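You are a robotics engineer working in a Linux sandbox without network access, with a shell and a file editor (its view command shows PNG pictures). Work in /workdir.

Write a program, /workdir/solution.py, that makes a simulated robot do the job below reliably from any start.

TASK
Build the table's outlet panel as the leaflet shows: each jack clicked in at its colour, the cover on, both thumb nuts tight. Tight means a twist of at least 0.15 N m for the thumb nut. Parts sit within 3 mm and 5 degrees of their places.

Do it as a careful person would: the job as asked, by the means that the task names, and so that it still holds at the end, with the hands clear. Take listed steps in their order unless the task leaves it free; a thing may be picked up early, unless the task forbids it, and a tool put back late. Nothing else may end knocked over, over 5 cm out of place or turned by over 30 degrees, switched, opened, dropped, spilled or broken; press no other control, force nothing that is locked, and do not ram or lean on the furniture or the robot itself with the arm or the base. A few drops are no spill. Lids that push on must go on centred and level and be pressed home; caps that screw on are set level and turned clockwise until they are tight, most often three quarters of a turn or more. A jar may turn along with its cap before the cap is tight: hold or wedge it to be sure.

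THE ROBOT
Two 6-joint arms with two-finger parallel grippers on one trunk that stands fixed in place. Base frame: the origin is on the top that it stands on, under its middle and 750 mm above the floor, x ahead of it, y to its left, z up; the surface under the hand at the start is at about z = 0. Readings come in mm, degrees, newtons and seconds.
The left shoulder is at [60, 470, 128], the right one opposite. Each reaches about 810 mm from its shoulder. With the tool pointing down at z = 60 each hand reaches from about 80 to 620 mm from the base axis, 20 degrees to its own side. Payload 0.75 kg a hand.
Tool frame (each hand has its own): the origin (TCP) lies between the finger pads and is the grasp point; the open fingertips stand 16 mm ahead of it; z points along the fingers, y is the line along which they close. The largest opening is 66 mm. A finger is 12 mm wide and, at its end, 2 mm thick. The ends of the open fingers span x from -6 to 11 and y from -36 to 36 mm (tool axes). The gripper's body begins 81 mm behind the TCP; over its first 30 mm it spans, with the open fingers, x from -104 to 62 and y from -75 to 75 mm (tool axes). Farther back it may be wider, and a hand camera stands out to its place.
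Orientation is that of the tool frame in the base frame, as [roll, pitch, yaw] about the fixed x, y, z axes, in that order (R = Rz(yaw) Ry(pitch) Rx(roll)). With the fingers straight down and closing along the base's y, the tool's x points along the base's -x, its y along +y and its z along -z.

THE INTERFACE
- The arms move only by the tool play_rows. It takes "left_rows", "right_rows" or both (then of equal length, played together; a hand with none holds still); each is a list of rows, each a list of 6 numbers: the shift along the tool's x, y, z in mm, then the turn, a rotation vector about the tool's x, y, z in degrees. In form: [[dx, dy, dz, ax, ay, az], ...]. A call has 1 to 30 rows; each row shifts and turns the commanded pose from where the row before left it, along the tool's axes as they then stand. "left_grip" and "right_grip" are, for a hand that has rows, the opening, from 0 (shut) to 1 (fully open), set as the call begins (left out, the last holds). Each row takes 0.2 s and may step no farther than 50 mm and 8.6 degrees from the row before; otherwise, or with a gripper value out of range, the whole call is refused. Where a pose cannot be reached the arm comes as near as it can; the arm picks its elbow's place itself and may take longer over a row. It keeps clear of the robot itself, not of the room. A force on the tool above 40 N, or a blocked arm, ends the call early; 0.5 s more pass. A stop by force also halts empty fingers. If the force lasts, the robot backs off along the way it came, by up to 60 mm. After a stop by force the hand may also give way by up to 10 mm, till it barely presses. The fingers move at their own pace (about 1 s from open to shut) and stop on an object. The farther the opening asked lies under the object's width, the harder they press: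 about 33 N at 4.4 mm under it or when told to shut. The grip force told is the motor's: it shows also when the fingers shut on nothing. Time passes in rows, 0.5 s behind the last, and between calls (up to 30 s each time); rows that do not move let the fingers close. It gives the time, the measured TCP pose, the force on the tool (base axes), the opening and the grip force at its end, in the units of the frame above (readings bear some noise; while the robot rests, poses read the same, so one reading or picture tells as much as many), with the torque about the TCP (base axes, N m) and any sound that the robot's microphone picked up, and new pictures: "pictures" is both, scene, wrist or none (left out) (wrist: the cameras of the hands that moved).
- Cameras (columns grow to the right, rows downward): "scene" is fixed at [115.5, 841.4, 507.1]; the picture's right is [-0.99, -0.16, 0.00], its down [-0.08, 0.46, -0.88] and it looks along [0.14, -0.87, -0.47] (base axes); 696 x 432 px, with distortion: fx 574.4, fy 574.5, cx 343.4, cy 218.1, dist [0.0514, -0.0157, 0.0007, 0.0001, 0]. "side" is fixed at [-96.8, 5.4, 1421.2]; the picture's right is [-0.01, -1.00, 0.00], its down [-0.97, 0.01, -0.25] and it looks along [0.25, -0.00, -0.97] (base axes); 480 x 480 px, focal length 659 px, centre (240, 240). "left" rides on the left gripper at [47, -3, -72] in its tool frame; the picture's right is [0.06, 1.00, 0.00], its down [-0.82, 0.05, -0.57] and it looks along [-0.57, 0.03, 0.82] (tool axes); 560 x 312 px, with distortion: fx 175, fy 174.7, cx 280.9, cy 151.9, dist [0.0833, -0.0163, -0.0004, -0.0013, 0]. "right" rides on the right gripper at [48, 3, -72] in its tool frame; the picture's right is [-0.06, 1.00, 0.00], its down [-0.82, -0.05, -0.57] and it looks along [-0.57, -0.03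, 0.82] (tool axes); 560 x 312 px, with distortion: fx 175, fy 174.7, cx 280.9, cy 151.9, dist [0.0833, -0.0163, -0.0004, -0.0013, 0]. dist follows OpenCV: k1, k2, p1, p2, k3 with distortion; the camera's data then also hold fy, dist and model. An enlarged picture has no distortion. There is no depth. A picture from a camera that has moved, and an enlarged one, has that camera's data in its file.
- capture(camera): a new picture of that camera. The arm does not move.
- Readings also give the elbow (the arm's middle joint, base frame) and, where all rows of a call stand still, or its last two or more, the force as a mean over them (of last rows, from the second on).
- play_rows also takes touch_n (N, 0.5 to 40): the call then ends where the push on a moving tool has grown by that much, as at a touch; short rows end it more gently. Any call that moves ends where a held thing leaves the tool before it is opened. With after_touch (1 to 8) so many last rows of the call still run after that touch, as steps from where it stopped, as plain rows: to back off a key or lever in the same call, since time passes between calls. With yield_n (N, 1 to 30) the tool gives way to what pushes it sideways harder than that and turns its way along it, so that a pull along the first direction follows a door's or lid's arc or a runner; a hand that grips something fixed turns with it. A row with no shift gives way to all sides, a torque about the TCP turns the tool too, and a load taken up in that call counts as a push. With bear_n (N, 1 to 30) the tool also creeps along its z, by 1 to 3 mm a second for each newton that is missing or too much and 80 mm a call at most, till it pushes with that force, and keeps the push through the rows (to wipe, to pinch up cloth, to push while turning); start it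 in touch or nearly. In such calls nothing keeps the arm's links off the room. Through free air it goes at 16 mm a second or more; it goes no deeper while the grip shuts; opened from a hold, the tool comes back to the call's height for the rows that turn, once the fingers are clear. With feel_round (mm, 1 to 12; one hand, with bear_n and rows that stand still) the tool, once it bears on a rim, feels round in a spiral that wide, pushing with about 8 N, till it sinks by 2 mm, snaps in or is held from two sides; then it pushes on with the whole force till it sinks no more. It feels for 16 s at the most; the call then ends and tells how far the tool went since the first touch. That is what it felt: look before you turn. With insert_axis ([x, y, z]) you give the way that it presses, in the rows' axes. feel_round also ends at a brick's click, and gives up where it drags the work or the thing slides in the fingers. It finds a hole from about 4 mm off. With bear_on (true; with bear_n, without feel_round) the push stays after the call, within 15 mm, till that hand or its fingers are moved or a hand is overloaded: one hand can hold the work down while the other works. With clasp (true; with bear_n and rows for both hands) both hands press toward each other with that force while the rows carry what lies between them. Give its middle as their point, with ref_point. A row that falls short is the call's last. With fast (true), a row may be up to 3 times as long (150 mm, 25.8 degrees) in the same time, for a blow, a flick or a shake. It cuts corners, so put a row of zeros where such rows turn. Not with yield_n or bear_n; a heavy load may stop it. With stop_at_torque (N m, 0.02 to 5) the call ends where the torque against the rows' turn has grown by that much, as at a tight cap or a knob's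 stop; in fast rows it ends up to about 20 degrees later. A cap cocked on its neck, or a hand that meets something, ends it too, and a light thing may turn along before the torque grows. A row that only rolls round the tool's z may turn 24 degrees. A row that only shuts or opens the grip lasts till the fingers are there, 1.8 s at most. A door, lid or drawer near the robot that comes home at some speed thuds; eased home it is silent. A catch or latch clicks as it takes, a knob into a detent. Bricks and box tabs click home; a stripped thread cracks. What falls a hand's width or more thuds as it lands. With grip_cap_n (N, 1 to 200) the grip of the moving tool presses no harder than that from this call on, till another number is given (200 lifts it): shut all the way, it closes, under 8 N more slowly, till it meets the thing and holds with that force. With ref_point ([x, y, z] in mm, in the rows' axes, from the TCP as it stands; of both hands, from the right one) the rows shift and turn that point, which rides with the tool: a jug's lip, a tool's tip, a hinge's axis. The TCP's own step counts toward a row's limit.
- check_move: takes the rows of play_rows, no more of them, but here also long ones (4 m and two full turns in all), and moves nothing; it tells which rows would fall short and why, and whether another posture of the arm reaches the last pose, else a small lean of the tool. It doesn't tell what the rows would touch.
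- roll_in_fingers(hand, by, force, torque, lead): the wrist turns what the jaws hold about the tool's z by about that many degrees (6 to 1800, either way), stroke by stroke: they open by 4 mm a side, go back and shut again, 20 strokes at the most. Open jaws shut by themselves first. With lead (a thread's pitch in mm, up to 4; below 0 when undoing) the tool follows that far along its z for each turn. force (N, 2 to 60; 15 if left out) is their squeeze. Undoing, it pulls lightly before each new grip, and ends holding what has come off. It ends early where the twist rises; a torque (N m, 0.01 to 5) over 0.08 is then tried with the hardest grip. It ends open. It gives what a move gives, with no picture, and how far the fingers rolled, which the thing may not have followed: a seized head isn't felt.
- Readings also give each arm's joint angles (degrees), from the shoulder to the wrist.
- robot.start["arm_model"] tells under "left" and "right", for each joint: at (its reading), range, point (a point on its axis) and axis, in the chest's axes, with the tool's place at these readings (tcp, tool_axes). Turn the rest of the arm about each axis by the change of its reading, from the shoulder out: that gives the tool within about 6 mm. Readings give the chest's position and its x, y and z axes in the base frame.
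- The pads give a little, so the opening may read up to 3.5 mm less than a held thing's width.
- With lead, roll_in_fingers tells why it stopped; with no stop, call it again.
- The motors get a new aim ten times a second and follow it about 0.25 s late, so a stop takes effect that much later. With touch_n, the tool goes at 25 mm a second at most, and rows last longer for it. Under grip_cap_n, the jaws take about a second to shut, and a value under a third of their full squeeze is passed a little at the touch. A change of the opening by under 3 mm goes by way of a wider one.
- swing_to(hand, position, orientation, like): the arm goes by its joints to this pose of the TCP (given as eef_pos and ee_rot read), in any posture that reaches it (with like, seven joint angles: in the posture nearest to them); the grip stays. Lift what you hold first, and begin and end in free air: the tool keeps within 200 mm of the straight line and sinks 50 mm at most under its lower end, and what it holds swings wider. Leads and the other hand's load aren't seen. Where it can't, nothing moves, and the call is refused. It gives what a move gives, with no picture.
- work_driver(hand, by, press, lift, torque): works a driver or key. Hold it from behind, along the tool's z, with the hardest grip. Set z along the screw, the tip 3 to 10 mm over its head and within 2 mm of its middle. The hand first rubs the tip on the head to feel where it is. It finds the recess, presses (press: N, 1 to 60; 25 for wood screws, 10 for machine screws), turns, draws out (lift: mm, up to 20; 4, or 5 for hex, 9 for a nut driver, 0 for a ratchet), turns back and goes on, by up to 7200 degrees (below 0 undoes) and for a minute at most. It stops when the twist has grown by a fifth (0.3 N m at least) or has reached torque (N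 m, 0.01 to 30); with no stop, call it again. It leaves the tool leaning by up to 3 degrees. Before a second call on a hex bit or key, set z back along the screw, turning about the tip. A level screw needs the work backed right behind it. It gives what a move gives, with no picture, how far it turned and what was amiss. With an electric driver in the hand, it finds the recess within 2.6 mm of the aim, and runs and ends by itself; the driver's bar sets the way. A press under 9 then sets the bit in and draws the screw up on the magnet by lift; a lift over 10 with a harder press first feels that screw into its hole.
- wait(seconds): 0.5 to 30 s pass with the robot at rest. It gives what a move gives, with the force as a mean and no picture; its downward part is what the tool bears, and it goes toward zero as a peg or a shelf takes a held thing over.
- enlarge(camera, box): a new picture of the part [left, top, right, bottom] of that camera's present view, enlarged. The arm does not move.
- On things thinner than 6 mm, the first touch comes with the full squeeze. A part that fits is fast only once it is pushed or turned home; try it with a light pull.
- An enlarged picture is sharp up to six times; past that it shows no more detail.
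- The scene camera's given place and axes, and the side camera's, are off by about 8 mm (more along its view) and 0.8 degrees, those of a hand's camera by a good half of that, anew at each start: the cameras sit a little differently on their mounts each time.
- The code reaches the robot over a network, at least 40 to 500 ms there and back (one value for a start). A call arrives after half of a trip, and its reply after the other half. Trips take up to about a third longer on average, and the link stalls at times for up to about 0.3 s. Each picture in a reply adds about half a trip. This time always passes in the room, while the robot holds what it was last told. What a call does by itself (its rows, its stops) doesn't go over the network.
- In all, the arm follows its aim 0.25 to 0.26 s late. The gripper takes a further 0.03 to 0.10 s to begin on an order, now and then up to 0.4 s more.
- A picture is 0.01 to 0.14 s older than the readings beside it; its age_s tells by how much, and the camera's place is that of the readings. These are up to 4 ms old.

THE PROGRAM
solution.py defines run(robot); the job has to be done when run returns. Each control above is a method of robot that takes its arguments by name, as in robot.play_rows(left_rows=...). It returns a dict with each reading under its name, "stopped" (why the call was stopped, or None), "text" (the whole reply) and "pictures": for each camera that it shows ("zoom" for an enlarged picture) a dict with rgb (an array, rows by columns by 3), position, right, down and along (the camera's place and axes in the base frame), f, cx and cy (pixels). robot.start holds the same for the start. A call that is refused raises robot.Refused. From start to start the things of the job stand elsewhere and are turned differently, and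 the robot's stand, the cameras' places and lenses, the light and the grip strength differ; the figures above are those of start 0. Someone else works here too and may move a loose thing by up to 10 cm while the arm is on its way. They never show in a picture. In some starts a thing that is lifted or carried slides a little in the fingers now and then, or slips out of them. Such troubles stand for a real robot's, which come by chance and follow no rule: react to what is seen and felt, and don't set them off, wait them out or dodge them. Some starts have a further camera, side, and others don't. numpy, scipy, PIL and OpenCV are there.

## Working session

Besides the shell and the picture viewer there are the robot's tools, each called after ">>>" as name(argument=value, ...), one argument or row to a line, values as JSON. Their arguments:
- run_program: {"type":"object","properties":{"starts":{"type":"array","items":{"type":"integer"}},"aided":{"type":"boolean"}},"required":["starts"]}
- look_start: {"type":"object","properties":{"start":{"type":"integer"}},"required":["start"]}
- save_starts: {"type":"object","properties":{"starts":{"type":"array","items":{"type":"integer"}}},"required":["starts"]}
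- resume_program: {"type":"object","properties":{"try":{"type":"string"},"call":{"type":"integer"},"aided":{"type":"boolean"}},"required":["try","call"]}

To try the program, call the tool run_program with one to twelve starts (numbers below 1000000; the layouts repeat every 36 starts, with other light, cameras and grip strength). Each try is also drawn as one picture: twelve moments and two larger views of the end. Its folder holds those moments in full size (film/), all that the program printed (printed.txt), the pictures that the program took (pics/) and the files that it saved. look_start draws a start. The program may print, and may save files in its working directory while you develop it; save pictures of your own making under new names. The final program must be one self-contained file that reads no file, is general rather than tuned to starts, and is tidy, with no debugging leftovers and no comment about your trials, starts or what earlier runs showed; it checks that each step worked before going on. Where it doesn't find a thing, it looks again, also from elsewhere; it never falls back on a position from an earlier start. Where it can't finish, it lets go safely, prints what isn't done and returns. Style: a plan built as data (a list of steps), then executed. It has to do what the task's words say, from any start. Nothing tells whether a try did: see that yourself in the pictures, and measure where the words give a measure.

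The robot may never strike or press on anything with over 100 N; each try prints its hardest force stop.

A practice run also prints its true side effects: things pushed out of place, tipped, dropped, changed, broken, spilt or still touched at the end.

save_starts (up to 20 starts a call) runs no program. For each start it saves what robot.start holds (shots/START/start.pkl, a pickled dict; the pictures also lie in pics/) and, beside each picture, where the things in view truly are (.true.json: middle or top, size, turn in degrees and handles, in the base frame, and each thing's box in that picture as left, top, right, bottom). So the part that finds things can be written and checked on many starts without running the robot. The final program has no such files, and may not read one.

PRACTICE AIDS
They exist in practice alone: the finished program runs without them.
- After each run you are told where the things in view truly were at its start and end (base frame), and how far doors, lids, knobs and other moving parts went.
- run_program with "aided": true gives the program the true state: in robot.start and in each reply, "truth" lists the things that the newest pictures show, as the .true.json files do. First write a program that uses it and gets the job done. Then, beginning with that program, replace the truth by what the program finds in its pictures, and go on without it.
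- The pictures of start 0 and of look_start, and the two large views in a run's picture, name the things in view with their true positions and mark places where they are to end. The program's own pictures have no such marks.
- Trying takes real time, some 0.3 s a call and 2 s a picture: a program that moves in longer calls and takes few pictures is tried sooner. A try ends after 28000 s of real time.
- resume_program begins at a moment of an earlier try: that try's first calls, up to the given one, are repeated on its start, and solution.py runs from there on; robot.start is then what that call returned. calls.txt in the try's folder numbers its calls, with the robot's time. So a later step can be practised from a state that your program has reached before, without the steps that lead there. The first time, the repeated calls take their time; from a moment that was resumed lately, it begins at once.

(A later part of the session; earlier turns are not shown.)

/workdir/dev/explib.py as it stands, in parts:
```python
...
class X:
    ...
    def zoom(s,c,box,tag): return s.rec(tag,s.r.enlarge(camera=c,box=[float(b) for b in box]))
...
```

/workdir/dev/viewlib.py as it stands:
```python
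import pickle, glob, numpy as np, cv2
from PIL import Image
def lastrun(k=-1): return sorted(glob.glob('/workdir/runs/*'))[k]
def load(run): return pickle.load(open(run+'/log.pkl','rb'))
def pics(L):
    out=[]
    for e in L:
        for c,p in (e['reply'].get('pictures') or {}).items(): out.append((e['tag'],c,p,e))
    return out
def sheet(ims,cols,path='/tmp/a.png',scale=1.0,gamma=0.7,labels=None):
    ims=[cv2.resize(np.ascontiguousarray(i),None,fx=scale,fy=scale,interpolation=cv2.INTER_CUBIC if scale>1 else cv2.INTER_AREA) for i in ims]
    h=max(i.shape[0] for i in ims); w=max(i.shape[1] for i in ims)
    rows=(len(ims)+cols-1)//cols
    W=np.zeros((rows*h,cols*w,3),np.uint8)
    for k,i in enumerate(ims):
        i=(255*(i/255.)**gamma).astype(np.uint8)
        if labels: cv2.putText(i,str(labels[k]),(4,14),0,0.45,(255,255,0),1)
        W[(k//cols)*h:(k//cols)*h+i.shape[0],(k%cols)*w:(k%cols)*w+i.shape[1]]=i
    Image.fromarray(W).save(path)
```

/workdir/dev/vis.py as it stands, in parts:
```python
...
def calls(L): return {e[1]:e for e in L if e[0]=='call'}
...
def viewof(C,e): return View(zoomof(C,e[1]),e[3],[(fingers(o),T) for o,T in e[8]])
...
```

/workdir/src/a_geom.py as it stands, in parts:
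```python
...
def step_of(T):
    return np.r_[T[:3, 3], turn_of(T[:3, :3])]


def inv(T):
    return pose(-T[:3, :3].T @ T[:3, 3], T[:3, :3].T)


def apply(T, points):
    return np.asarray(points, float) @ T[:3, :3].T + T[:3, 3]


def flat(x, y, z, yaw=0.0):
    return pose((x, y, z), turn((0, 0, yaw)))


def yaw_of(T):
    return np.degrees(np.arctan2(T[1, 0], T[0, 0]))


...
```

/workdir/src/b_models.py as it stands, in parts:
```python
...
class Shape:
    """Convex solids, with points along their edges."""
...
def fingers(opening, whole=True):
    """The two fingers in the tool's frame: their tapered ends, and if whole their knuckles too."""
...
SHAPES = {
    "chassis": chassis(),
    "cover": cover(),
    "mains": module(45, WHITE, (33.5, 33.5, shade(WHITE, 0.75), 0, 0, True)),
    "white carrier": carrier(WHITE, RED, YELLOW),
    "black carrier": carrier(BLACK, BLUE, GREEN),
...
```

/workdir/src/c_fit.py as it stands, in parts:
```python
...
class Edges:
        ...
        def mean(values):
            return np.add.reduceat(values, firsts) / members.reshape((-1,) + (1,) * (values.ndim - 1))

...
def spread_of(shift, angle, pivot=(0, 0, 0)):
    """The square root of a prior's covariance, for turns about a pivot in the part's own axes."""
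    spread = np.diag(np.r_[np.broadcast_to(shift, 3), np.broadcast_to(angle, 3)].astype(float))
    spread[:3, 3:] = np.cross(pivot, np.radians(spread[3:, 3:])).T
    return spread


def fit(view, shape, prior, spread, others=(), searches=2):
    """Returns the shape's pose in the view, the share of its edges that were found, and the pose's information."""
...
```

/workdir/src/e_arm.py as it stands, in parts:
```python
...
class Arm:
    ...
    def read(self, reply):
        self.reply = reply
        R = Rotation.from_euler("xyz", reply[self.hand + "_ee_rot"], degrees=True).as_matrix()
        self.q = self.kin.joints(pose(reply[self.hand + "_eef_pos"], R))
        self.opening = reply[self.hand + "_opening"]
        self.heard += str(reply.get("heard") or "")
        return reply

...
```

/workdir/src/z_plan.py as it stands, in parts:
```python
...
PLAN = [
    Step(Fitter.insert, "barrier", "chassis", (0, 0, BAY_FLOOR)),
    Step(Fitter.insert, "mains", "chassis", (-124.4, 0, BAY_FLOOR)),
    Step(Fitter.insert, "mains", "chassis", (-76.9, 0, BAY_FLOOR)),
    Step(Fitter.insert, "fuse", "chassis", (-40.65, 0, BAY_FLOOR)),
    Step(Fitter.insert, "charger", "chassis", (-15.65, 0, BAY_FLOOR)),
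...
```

View /tmp/a.png

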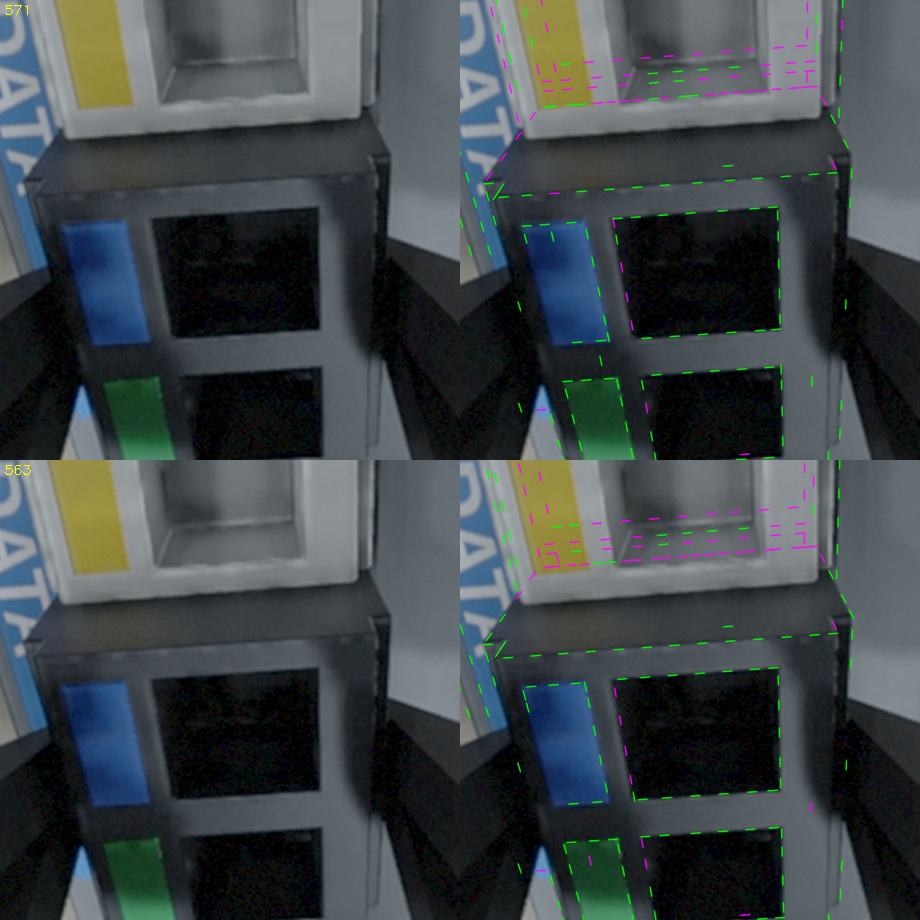

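```bash
cd /workdir/dev; cat > t63.py <<'E'
from vis import *
import re,sys
exec(open('/workdir/src/z_plan.py').read())
def panel(ch,oth,sp=1.5):
    parts=[(SHAPES['chassis'],ch)]+oth
    return Shape([(apply(inv(ch)@T,c),col,d) for s,T in parts for c,col,d in zip(s.corners,s.colour,s.disc)],sp)
rows=[]
for run in sys.argv[1:]:
    L=load('/workdir/runs/'+run); C=calls(L); N=open('/workdir/runs/'+run+'/notes.txt').read().split('\n')
    for l in N:
        m=re.match(r'(\d+) \d+ down (.*?) \[.*?\] \[(.*?)\].*True',l)
        if not m or m[2] in('nut','cover') or 'jack' in m[2]: continue
        n=int(m[1]); off=np.array(m[3].split(),float)
        e=[e for e in L if e[0]=='fit' and e[1]<=n and e[2]=='chassis'][-1]
        h=[e for e in L if e[0]=='fit' and e[1]<=n and e[2]==m[2]][-1]
        T0=e[5][0]; v=viewof(C,e); Th=h[5][0]; rel=inv(T0)@Th; sg=np.sign(rel[0,0]); x=rel[0,3]
        pr=e[4]; fitted=[];rest=[]
        for nm,T in e[7]:
            r=inv(T0)@T
            seat=[p for p in PLAN if p.part==nm and p.base=='chassis' and abs(p.seat[0]-r[0,3])<6 and abs(r[1,3])<5 and abs(r[2,3]-p.seat[2])<5]
            if seat: fitted.append((SHAPES[nm],pr@flat(*seat[0].seat,0 if r[0,0]>0 else 180)))
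            else: rest.append((SHAPES[nm],T))
        T1,f1,_=fit(v,panel(pr,fitted),pr,e[6],rest,2)
        P=apply(T0,np.array([x,0,8])+np.r_[sg*off[:2],off[2]])
        o1=apply(inv(T1),P)-(x,0,8); d=np.sign((inv(T0)@v.camera)[0,3]-x)
        hand='l' if 'left_rows' in C[n][3] else 'r'
        rows.append((m[2],hand,d*sg*off[0],sg*off[1],off[2],d*o1[0],o1[1],o1[2],e[5][1],f1))
import collections
by=collections.defaultdict(list)
for r in rows: by[r[0]+' '+r[1]].append(r[2:])
for k,v in sorted(by.items()):
    v=np.array(v); print('%-16s'%k,len(v),'x0',v[:,0].round(1),'x1',v[:,3].round(1))
v=np.array([r[2:] for r in rows]); print(v.mean(0),v.std(0))
E
python3 t63.py 020_start{0,1,2,3,4,5}
```

```text
barrier l        4 x0 [0.4 0.1 0.5 0.7] x1 [0.4 0.1 0.5 0.7]
barrier r        5 x0 [ 0.3  0.4  0.8  0.3 -0.4] x1 [ 0.3  0.4  0.8  0.3 -0.4]
black carrier r  6 x0 [-0.9  0.3  0.5  0.7 -0.7  0.3] x1 [-0.  -0.1  0.3 -0.5 -0.4 -0.3]
blank r          6 x0 [-0.1  0.4  0.1  0.2 -0.3 -1. ] x1 [-0.1  0.4  0.1  0.2 -0.3 -1. ]
charger l        6 x0 [-0.  -0.4 -0.  -0.1  0.1  0.2] x1 [-0.  -0.6 -0.   0.2  0.1  0.4]
end block l      5 x0 [ 0.1 -0.8 -1.  -0.  -0.4] x1 [-0.1 -0.8 -1.1  0.  -0.5]
end block r      7 x0 [ 0.7  0.4 -0.8  0.4 -1.3 -0.1  0.9] x1 [ 0.1  0.3 -0.4  0.9 -1.3  0.  -0.9]
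fuse l           5 x0 [-0.1  0.2 -0.4 -0.2  0.3] x1 [-0.1  0.2 -0.5 -0.2  0.3]
fuse r           1 x0 [-0.5] x1 [-0.2]
mains l          11 x0 [-0.7 -1.1 -0.1 -0.4 -0.4  0.5  0.6 -0.3  0.2 -0.7 -1.4] x1 [-0.7 -1.1 -0.1 -0.4 -1.1  0.5  0.6 -0.3  0.2 -0.7 -0.5]
mains r          1 x0 [-0.8] x1 [-0.8]
video l          5 x0 [ 1.6  0.  -0.3 -0.6  0. ] x1 [ 1.6  0.2 -0.6 -0.5  0.2]
video r          1 x0 [-1.4] x1 [-1.5]
white carrier l  3 x0 [ 0.1  0.2 -0.9] x1 [ 0.5  1.2 -0.4]
white carrier r  3 x0 [ 0.7  0.2 -0.1] x1 [0.4 0.6 0.1]
[-0.08  0.14  0.61 -0.08  0.1   0.32  0.89  0.86] [0.59 0.4  0.62 0.58 0.39 0.64 0.08 0.09]
```

```bash
cd /workdir/dev; cat > t64.py <<'E'
from vis import *
import sys
exec(open('/workdir/src/z_plan.py').read())
def panel(ch,oth,sp=1.5):
    parts=[(SHAPES['chassis'],ch)]+oth
    return Shape([(apply(inv(ch)@T,c),col,d) for s,T in parts for c,col,d in zip(s.corners,s.colour,s.disc)],sp)
run,a,b=sys.argv[1],int(sys.argv[2]),int(sys.argv[3])
L=load('/workdir/runs/'+run); C=calls(L); ref=None
for e in [e for e in L if e[0]=='fit' and a<=e[1]<=b and e[2]=='chassis']:
    T0=e[5][0]; v=viewof(C,e); 
    if ref is None: ref=e[4]
    pr=ref; fitted=[];rest=[]
    for nm,T in e[7]:
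        r=inv(e[4])@T
        seat=[p for p in PLAN if p.part==nm and p.base=='chassis' and abs(p.seat[0]-r[0,3])<3 and abs(r[1,3])<3 and abs(r[2,3]-p.seat[2])<3]
        if seat: fitted.append((SHAPES[nm],pr@flat(*seat[0].seat,0 if r[0,0]>0 else 180)))
        else: rest.append((SHAPES[nm],T))
    sp=spread_of((2.5,2.5,1.5),(.3,.3,.6),apply(inv(pr),v.fingers[0][1][:3,3])*(1,1,0))
    T1,f1,_=fit(v,panel(pr,fitted),pr,sp,rest,3)
    X=flat(float(sys.argv[4]),0,8)
    print(e[1],step_of(inv(ref@X)@T0@X)[:3].round(1),'%.2f'%e[5][1],step_of(inv(ref@X)@T1@X)[:3].round(1),'%.2f'%f1)
E
python3 t64.py 020_start5 545 700 99.4 | awk 'NR<14 || NR%4==0'; awk '$1>=462 && $1<=495' ../runs/020_start2/notes.txt | grep -E "miss|down|chassis" | cut -c1-110
```

```text
547 [-1.7 -0.2 -0.2] 0.81 [-0.6 -0.1  0.5] 0.85
549 [-1.3 -0.3 -0.5] 0.88 [-0.8  0.1  0.7] 0.89
551 [-1.3 -0.9 -1.8] 0.83 [-0.6 -0.1  0.6] 0.89
559 [-2.1 -0.2 -0.3] 0.75 [-0.8 -0.2  0.2] 0.92
561 [-2.1 -0.3 -0.3] 0.88 [-0.8  0.   0.9] 0.90
563 [-2.1 -0.2 -0.5] 0.88 [-0.8  0.2  0.7] 0.90
569 [-2.2 -0.1 -0.2] 0.76 [-0.6 -0.1  0.2] 0.92
571 [-2.2 -0.2 -0.2] 0.77 [-0.8  0.2  0.8] 0.90
579 [-5.3 -0.3 -0.5] 0.83 [-0.6 -0.1  0.5] 0.88
586 [-8.4 -0.2 -0.7] 0.76 [-0.6  0.2  0.6] 0.90
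588 [-8.4 -0.1 -0.2] 0.90 [-0.2  0.1  0.6] 0.93
590 [-8.3 -0.3 -0.3] 0.87 [-0.5  0.   0.7] 0.91
592 [-8.3 -0.3 -0.2] 0.85 [-0.3  0.1  0.9] 0.89
598 [-8.2 -0.2 -0.2] 0.86 [-0.3  0.2  0.9] 0.90
642 [-2.4 -0.4  0. ] 0.81 [-0.6 -0.2  1. ] 0.86
699 [-0.2  0.  -0.1] 0.92 [-0.8  0.   0.2] 0.90
464 710   chassis 0.95 [ 0.4 -0.1 -0.5  0.2  0.2  0.1]
466 713   chassis 0.84 [-0.   0.  -0.6  0.1  0.1 -0. ]
466 713   miss [-0.7 -0.4 16.8  0.3  0.1 -0.2]
468 716   chassis 0.87 [-0.2 -0.2 -0.4  0.1  0.1 -0.1]
468 716   miss [ 0.  -0.6 14.7 -0.3  0.1  0. ]
469 718 down video [0. 0.] [ 3.7  1.  10.1  0.3 -1.   0.1] [5.8, -7.4, 12.9] False
476 726   chassis 0.93 [0.4 0.6 0.2 0.2 0.  0. ]
478 729   chassis 0.87 [-0.4 -0.5 -0.8  0.2 -0.1  0.1]
478 729   miss [-0.3 -0.9 17.1 -0.2  0.1 -0.2]
480 733   chassis 0.87 [-0.   0.3 -0.5  0.1  0.2 -0.1]
480 733   miss [ 0.3 -0.6 16.5  0.3 -0.2  0.4]
481 735 down video [0. 0.] [ 2.3  0.6  9.9  0.3 -0.8  0. ] [0.1, -0.5, 8.7] False
486 741   chassis 0.90 [-0.2 -0.1 -0.4  0.2  0.2  0. ]
488 744   chassis 0.92 [ 0.3 -0.2 -0.5  0.1  0.1 -0. ]
488 744   miss [ 0.3 -0.4 18.   0.1  0.  -0.1]
489 746 down video [0. 0.] [ 2.2  1.1 10.   0.2 -0.6  0. ] [1.7, -2.0, 10.7] False
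```

```bash
cd /workdir/dev; cat > t65.py <<'E'
from vis import *
import re,sys
rows=[]
for run in sys.argv[1:]:
    L=load('/workdir/runs/'+run); C=calls(L); N=open('/workdir/runs/'+run+'/notes.txt').read().split('\n'); cur=None
    for l in N:
        m=re.match(r'\d+ \d+ ROUTE (.*) (left|right) (-?\d+)',l)
        if m: cur=dict(name=m[1],hand=m[2],tilt=int(m[3]),miss=[],res='',run=run[-2:]); rows.append(cur)
        m=re.match(r'(\d+) \d+   miss \[(.*)\]',l)
        if m:
            cur['miss'].append(np.array(m[2].split(),float)); k=int(m[1])-1; cur['q']=C[k][4][cur['hand']+'_joint angles']
        if ' down ' in l: cur['res']+=l.split()[-1][0]
rows=[r for r in rows if r['miss']]
import collections
by=collections.defaultdict(list)
for r in rows:
    if r['name'] in('nut','cover','end block'): continue
    by[(int(r['q'][3]//12*12),)].append(r)
for k,v in sorted(by.items()):
    M=np.array([m for r in v for m in r['miss']])
    print(k,len(v),'tilt %.0f'%np.mean([r['tilt'] for r in v]),'lineups/descent %.1f'%(len(M)/sum(len(r['res']) for r in v)),'rms',np.sqrt((M[:,:2]**2).mean(0)).round(2),' '.join(r['res'] for r in v if r['res']!='T'))
for r in rows:
    if len(r['res'])>1: print(r['run'],r['name'],r['hand'],r['tilt'],np.round(r['q']).astype(int),r['res'],len(r['miss']))
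E
python3 t65.py 020_start{0,1,2,3,4,5}
```

```text
(36,) 2 tilt -32 lineups/descent 2.0 rms [1.19 1.17] 
(48,) 35 tilt -13 lineups/descent 2.4 rms [0.77 0.93] FT FFT FT FFFFFFFFF FT
(60,) 22 tilt -4 lineups/descent 2.5 rms [1.1  1.14] FT FFFFFFFFF FFFNNN FNNN
(72,) 15 tilt -1 lineups/descent 2.1 rms [0.82 0.7 ] 
(84,) 6 tilt 0 lineups/descent 2.5 rms [0.67 0.73] 
(96,) 5 tilt -7 lineups/descent 2.7 rms [0.82 0.97] FT
t0 mains right -35 [ 50  43   0  64  29  50 -60] FT 3
t0 white carrier left -25 [ 51  49   0  50  22  64 135] FT 7
t0 end block right 0 [ 38  22   0  94   2  63 122] FFFT 19
t0 end block left 0 [ 41  26   0  86   5  69 130] FT 8
t0 cover right -10 [ 51  41   0  59   5  72 -46] FT 8
t0 nut right 0 [  40   22    0   90   -1   70 -154] TTT 3
t1 barrier left -35 [ 64  50   0  50 -32  71  78] FFT 8
t1 video left -25 [ 48  45   0  56  20  58 138] FT 5
t1 cover right -10 [ 45  43   0  54  15  76 129] FT 6
t2 video left -20 [ 53  42   0  61  15  57 141] FFFFFFFFF 33
t2 end block left 0 [ 45  23   0  92   5  61 137] FFFT 17
t3 cover right 0 [ 47  37   0  65   6  78 -41] FT 6
t4 black carrier right 0 [ 46  20   0  97   1  67 -45] FT 7
t4 end block right 0 [ 38  12   0 109   2  61 -54] FFT 18
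t4 cover right 0 [ 54  30   0  76   0  74 144] NT 12
t5 barrier left -30 [ 60  47   0  54 -23  68  68] FFFFFFFFF 27
t5 video left -25 [ 46  47   0  53  24  64 130] FT 3
t5 black carrier right 0 [ 47  39   0  61 -10  85 136] FFFNNN 13
t5 black carrier right 0 [ 45  36   0  70  -5  75 133] FNNN 1
t5 end block right 0 [ 38  27   0  86  -5  69 126] FT 7
t5 end block left 0 [ 39  32   0  76   5  73 -52] FT 6
t5 cover right -15 [ 46  41   0  60  12  67 -51] FFT 11
```

```bash
cd /workdir; for s in 0 1 2 3 4 5; do echo == $s; grep -E "reply" runs/020_start$s/notes.txt | grep -v "torque grew" | cut -c1-150 | awk '{k=$0; sub(/^[0-9]+ [0-9]+ /,"",k); c[k]++; at[k]=at[k]" "$1} END{for(k in c) print c[k], k, at[k]}'; done; cd dev; python3 - <<'E'
from vis import *
for s in (0,4,5):
    print(s,[tuple(np.r_[T[:2,3],yaw_of(T)].round().astype(int).tolist()) for T in [pickle.load(open(f'/workdir/runs/020_start{s}/state_{k}.pkl','rb'))['chassis'] for k in ('cal',0,4,8,12,13,14,15,16,17)]])
E
```

```text
== 0
4 reply play_rows None [('heard', 'snap')]  535 572 596 623
== 1
4 reply play_rows None [('heard', 'snap')]  477 515 537 560
== 2
4 reply play_rows None [('heard', 'snap')]  795 826 847 938
== 3
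4 reply play_rows None [('heard', 'snap')]  540 564 589 614
1 reply play_rows None [('heard', 'pop')]  565
== 4
4 reply play_rows None [('heard', 'snap')]  474 502 527 553
== 5
4 reply play_rows None [('heard', 'snap')]  729 754 782 803
0 [(406, -15, -90), (406, -16, -90), (406, -16, -90), (406, -16, -90), (406, -16, -90), (406, -15, -90), (405, -16, -90), (406, -15, -90), (403, -16, -91), (399, -15, -90)]
4 [(353, -70, -90), (352, -71, -90), (353, -70, -90), (352, -71, -90), (353, -72, -90), (352, -70, -90), (353, -70, -90), (353, -71, -90), (348, -71, -92), (344, -72, -91)]
5 [(436, -16, -90), (436, -16, -90), (436, -17, -90), (436, -16, -90), (436, -16, -90), (437, -16, -90), (435, -17, -91), (436, -16, -90), (434, -16, -91), (432, -17, -90)]
```

```bash
cd /workdir; awk '$1>=560 && $1<=572' runs/020_start3/notes.txt | cut -c1-120; grep -l "'pop'" runs/*/notes.txt; cd dev; cat > t66.py <<'E'
from vis import *
import sys
L=load('/workdir/runs/'+sys.argv[1]); C=calls(L); h=sys.argv[2]
for n in map(int,sys.argv[3:]):
    _,_,name,k,r=C[n]
    if name!='play_rows': print(n,name); continue
    rows=np.array(k.get(h+'_rows',[[0]*6]))
    print(n,len(rows),rows.sum(0)[:3].round(1),k.get(h+'_grip') and round(k[h+'_grip']*66),r[h+'_eef_pos'],r[h+'_force'],r[h+'_opening'],round(r['time_s'],1),r.get('heard'))
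E
python3 t66.py 020_start3 right 537 538 539 540 541 542 543 562 563 564 565 566 567 588 589 590 591 592; python3 - <<'E'
from vis import *
L=load('/workdir/runs/020_start3'); C=calls(L)
print([l for l in C[565][4]['text'].split('\n') if 'pop' in l])
E
```

```text
561 1131   hold 0.97 [-0.1  0.1  0.3 -0.   0.3  0. ]
561 1131   chassis 0.83 [-0.  -0.1 -0.1  0.2 -0.   0. ]
561 1131   base 0.98 [-0.   0.1  0.2 -0.  -0.   0. ]
561 1131   miss [-0.2  0.3 22.1 -0.1  0.1  0. ]
563 1137 down yellow jack [0. 0.] [ 0.4  0.1 -0.5  0.1  0.1  0.1] [1.4, 0.1, 6.1] True
564 1138 reply play_rows None [('heard', 'snap')]
564 1138 push 0 [-0.9 -0.1 -2.6] [0.4, -0.9, 7.5] snap
565 1139 reply play_rows None [('heard', 'pop')]
567 1143 state 10
567 1143 ROUTE blue jack right 0 17.0 1 True [ 406.1 -157.8]
571 1150 reloc blue jack 0.82 [ 0.4  0.1 -3.3 -0.   0.3 -1.2]
runs/013_start3/notes.txt
runs/020_start3/notes.txt
537 10 [ 1.4 -0.6 -0.3] None [403.1, -119.1, 85.6] [2.2, 1.7, 5.0] 16.3 1081.9 None
538 enlarge
539 5 [-0.2  0.9 12.2] None [402.9, -118.0, 74.2] [1.4, 1.2, 5.5] 16.3 1085.1 None
540 5 [-0.5  0.8 12. ] None [403.6, -119.1, 63.7] [2.5, 0.4, 9.2] 16.3 1087.0 snap
541 1 [ -1.    1.  -13.9] None [403.6, -119.3, 63.6] [6.0, 6.2, -2.5] 16.3 1088.2 None
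542 3 [0. 0. 0.] 24 [403.1, -119.6, 63.2] [12.2, 11.4, -1.1] 23.8 1090.0 None
543 7 [  3.9  -1.7 -52.9] None [403.8, -121.0, 111.0] [0.5, 0.5, -7.2] 23.8 1092.3 None
562 5 [-1.5  1.4 12.3] None [403.3, -140.6, 75.0] [2.0, 0.7, 4.5] 16.6 1134.7 None
563 5 [ 0.4 -0.1 12. ] None [403.5, -140.1, 63.7] [1.4, 0.1, 6.1] 16.6 1136.7 None
564 1 [-0.1  0.1  2. ] None [403.4, -140.5, 62.7] [0.4, -0.9, 7.5] 16.6 1137.9 snap
565 1 [ -2.4   1.5 -13.8] None [403.4, -140.8, 62.7] [9.2, 8.6, -2.4] 16.6 1139.0 pop
566 3 [0. 0. 0.] 24 [403.6, -141.7, 63.0] [9.8, 8.3, -1.0] 23.9 1140.8 None
567 8 [  3.9  -1.2 -53.8] None [402.7, -142.7, 110.7] [0.7, 1.3, -7.5] 23.9 1143.3 None
588 5 [ 2.3 -2.7 12.5] None [402.8, -158.3, 75.1] [0.9, 2.1, 4.7] 16.3 1186.4 None
589 5 [-0.8  0.5 12.1] None [402.8, -157.6, 63.8] [-0.9, -0.9, 6.5] 16.3 1188.3 snap
590 1 [ -2.2  -2.7 -15.9] None [403.0, -157.6, 63.9] [0.3, 0.7, -5.7] 16.3 1189.5 None
591 3 [0. 0. 0.] 24 [403.1, -157.4, 64.4] [4.0, 3.7, -5.0] 23.5 1191.3 None
592 8 [ -1.6   2.8 -50.6] None [402.2, -158.1, 110.0] [0.9, 1.2, -6.9] 23.5 1193.8 None
['heard: pop']
```

```bash
cd /workdir; for s in 0 1 2 3 4 5; do grep -E "down .*jack|push|snap|PRESS" runs/020_start$s/notes.txt | sed -E 's/^[0-9]+ [0-9]+ //; s/reply play_rows None//' | python3 -c "
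import sys,re
o=''
for l in sys.stdin:
    if l.startswith('down'):
        m=re.findall(r'\[(.*?)\]',l); a=m[1].split(); o+='\n%s xyz %s %s %s F %s'%(l.split()[1],a[0],a[1],a[2],m[2].split(',')[2])
    elif l.startswith('push'):
        m=re.findall(r'\[(.*?)\]',l); o+=' | p%s z%s F%s'%(l.split()[1],m[0].split()[2],m[1].split(',')[2])
    elif 'snap' in l: o+=' SNAP'
    else: o+=' PRESS'
print(o,end='')"; done
```

```text
red xyz 0.3 -0.5 0.5 F  10.7 | p0 z-4.5 F 15.9 | p5 z-4.5 F 18.4 | p10 z-4.5 F 22.3 PRESS SNAP | p0 z-5.2 F 14.8
yellow xyz 0.2 0.5 1.7 F  10.9 | p0 z-5.7 F 13.6 | p5 z-5.6 F 19.2 | p10 z-5.7 F 22.7 PRESS SNAP | p0 z-4. F 13.3 SNAP
blue xyz 0.1 -0.2 -1. F  5.8 SNAP
green xyz -0.4 0.7 -0.9 F  9.8 SNAP
red xyz -1. 0. -1.5 F  7.4
yellow xyz 0.7 0.3 0.2 F  7.5 | p0 z-4. F 12.2 | p5 z-4. F 15.6 | p10 z-3.9 F 22.6 PRESS SNAP | p0 z-4.4 F 14.4 SNAP
blue xyz 0.8 -0.1 2.2 F  15.1 SNAP
green xyz 0. 0.2 -0.4 F  6.9
red xyz -1.2 1. 0.1 F  8.7 | p0 z-4. F 10.9 | p5 z-3.9 F 17.6 | p10 z-3.9 F 21.3 PRESS SNAP | p0 z-5.1 F 13.2
yellow xyz 0.8 0. -0.3 F  5.7 SNAP | p0 z-2.9 F 7.2 SNAP
blue xyz 0.4 -0.3 0.6 F  11.2 SNAP
green xyz 0.9 -0.4 -0.3 F  6.9 SNAP
red xyz 0.2 0.2 -0.1 F  9.2
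yellow xyz 0.4 0.1 -0.5 F  6.1 SNAP | p0 z-2.6 F 7.5 SNAP
blue xyz -0.5 -0.1 -0.3 F  6.5 SNAP
green xyz -0. 0.8 -0.1 F  6.2 SNAP
red xyz -1. -0.2 -0.1 F  6.5
yellow xyz -0. 0.6 -0.3 F  6.9 SNAP | p0 z-2.6 F 7.3 SNAP
blue xyz -0.7 0.6 -0.1 F  9.0 SNAP
green xyz 0.6 -0.3 -0.8 F  7.1 SNAP
red xyz 0.4 -0.1 -0.7 F  11.2 SNAP
yellow xyz 0.8 0.5 -0.4 F  6.7
blue xyz 0.2 1.2 -0.8 F  6.6 SNAP | p0 z-2.2 F 10.7 SNAP
green xyz 0.1 1.2 -0.9 F  9.7
```

```bash
cd /workdir; for s in 0 1 2 3 4 5; do grep -E "down (cover|end)|SEATED cover" runs/020_start$s/notes.txt | sed -E 's/^[0-9]+ [0-9]+ //; s/down //; s/end block/eb/; s/ +/ /g' | cut -c1-90; echo; done | head -75; ls runs/020_start0/pics | head -5;  ls runs/020_start0/pics | wc -l; ls -la runs/020_start0/log.pkl; free -m | head -2
```

```text
eb [0. 0.] [-1.2 1.5 9.6 0.3 0.5 0.1] [0.2, 2.0, 15.9] False
eb [0. 0.] [-0.2 1. 10. 0.1 0.1 0.2] [-1.3, -1.7, 15.2] False
eb [ 0. -0.2] [0. 0.4 9.5 0. 0. 0.1] [-0.6, -0.5, 14.9] False
eb [ 0. -0.2] [-0.7 0.6 0.7 -0. 0.2 0.1] [3.3, 1.2, 11.7] True
eb [0. 0.] [-0.1 0.3 9. 0.2 -0.3 0.1] [2.3, -1.7, 14.8] False
eb [ 0.2 -0.2] [ 0.1 0.5 -0.3 0.1 0.2 0.1] [1.5, -0.9, 8.2] True
cover [0. 0.] [ 1.9 -2. 21.1 -0.1 -0.6 -0.4] [2.0, 2.7, 11.8] False
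cover [0. 0.] [ 0.5 0.1 1.8 -0.1 -0.2 0.2] [3.6, 2.9, 9.2] True
SEATED cover [ 0. -0.1 1.1 0.2 -0.1 0.1]

eb [0. 0.] [-0.4 0.4 -0.4 -0.2 -0.1 0.3] [4.4, 0.7, 13.2] True
eb [0. 0.] [ 0.8 0.4 0.7 0.1 -0. -0.1] [1.5, -2.1, 9.8] True
cover [0. 0.] [-1.3 0.8 3. 0.4 0.4 -0. ] [4.1, 2.0, 11.1] False
cover [0. 0.] [-0.3 0.5 0.8 0.4 0.5 -0.2] [8.0, 7.3, 10.1] True
SEATED cover [ 0. -0.1 1.2 0.2 -0. 0. ]

eb [0. 0.] [-0.8 0.1 1.3 0.3 0.1 -0.3] [-2.2, -1.7, 8.7] True
eb [0. 0.] [ 0.1 0.2 8.9 0.2 -0.4 -0. ] [1.1, -2.4, 14.6] False
eb [-0.4 -0.2] [ 0.1 0.4 9. 0.4 -0.1 -0.1] [-0.9, 1.9, 15.2] False
eb [-0.6 -0.2] [-0. 0.5 9. -0.1 -0.1 -0. ] [-0.3, -0.8, 12.6] False
eb [-0.8 -0.2] [-1. 0.1 0.6 -0. -0.1 -0. ] [-1.9, 1.6, 12.5] True
cover [0. 0.] [-0.2 0.4 1.3 0.3 0.3 0.2] [4.9, 6.2, 10.0] True
SEATED cover [ 0. -0.3 0.9 0.2 -0.2 0. ]

eb [0. 0.] [-0.4 0.4 0.8 0.1 0.1 -0.1] [2.6, 1.3, 11.7] True
eb [0. 0.] [ 0. -0.4 1. -0. -0. 0. ] [-1.0, 0.1, 8.6] True
cover [0. 0.] [ 1.4 -1.8 16.3 -0.6 -0.4 0.7] [3.3, 2.5, 16.9] False
cover [0. 0.] [ 0.6 0.3 0.3 -0. -0.4 0.1] [2.3, 2.2, 7.2] True
SEATED cover [-0. 0.1 1.1 0. 0.1 -0.4]

eb [0. 0.] [-0.2 1.3 9.8 0.1 0.3 -0.2] [-2.8, -3.6, 15.0] False
eb [0. 0.] [-0.6 0.8 8.6 0.5 0. -0.2] [-1.5, -0.1, 15.4] False
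eb [ 0.2 -0.2] [-1.3 0.6 0.9 -0.1 0.1 -0.1] [2.4, 2.7, 10.6] True
eb [0. 0.] [ 0.1 -0. 1. 0.2 0.3 0. ] [4.7, 3.5, 12.7] True
cover [0. 0.] [-0.2 -1.2 27.3 -0.2 0.3 0.2] [1.4, 1.8, 2.8] None
cover [0. 0.] [ 0.8 -0.5 0.6 0.2 0.1 0.1] [0.1, 0.0, 10.5] True
SEATED cover [ 0. -1. 1.4 0. -0.1 0. ]

eb [0. 0.] [ 0. 1. 9.4 0.5 -0. -0.2] [2.0, 2.3, 13.4] False
eb [ 0. -0.2] [-0.9 0.4 0.3 -0. -0. -0. ] [3.3, 3.1, 12.6] True
eb [0. 0.] [0.6 1.2 9. 0.3 0. 0.6] [5.1, -4.6, 14.2] False
eb [0. 0.] [ 0.4 0.3 0.1 0. -0.2 0.3] [3.1, -2.1, 10.0] True
cover [0. 0.] [ 0.7 -0.7 11.8 0. -0.3 -0.4] [6.4, 5.1, 11.3] False
cover [-0.2 0. ] [ 1.3 -0.7 18.9 -0.1 -0.6 -0.3] [5.0, 4.4, 8.5] False
cover [-0.2 0. ] [-0.4 -0.5 2.2 -0.3 -0.2 -0.3] [5.1, 5.9, 11.7] True
SEATED cover [ 1.5 -0.4 2.3 0.2 -0. 0.1]

000_left.json
000_left.png
000_right.json
000_right.png
000_scene.json
682
-rw-r--r-- 1 agent agent 179707459 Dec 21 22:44 runs/020_start0/log.pkl
               total        used        free      shared  buff/cache   available
Mem:            3987         350        3223          13         644        3637
```

```bash
cd /workdir; ls runs/020_start0/pics | sed -n '9,14p;680,682p'; head -5 runs/020_start0/calls.txt | cut -c1-100; cd dev; python3 - <<'E'
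from vis import *
L=load('/workdir/runs/020_start0'); C=calls(L)
z=[n for n in C if C[n][4].get('pictures')]; print(z[:4],z[-2:],len(z)); print(C[z[0]][4].keys())
import glob
f=sorted(glob.glob('/workdir/runs/020_start0/pics/*zoom.png'),key=lambda f:int(f.split('/')[-1].split('_')[0]))
print(len(f),[np.array_equal(np.array(Image.open(a)),C[n][4]['pictures']['zoom']['rgb']) for a,n in zip(f[:3]+f[-2:],z[:3]+z[-2:])])
E
```

```text
007_zoom.json
007_zoom.png
010_zoom.json
010_zoom.png
014_zoom.json
014_zoom.png
990_zoom.png
992_zoom.json
992_zoom.png
1 0.9 s play_rows
2 1.8 s swing_to
3 4.2 s play_rows
4 5.1 s swing_to
5 6.2 s play_rows
[6, 9, 12, 15] [1224, 1226] 337
dict_keys(['stopped', 'text', '1.45 times; it has an f, cx and cy of its own', 'pictures'])
337 [True, True, True, True, True]
```

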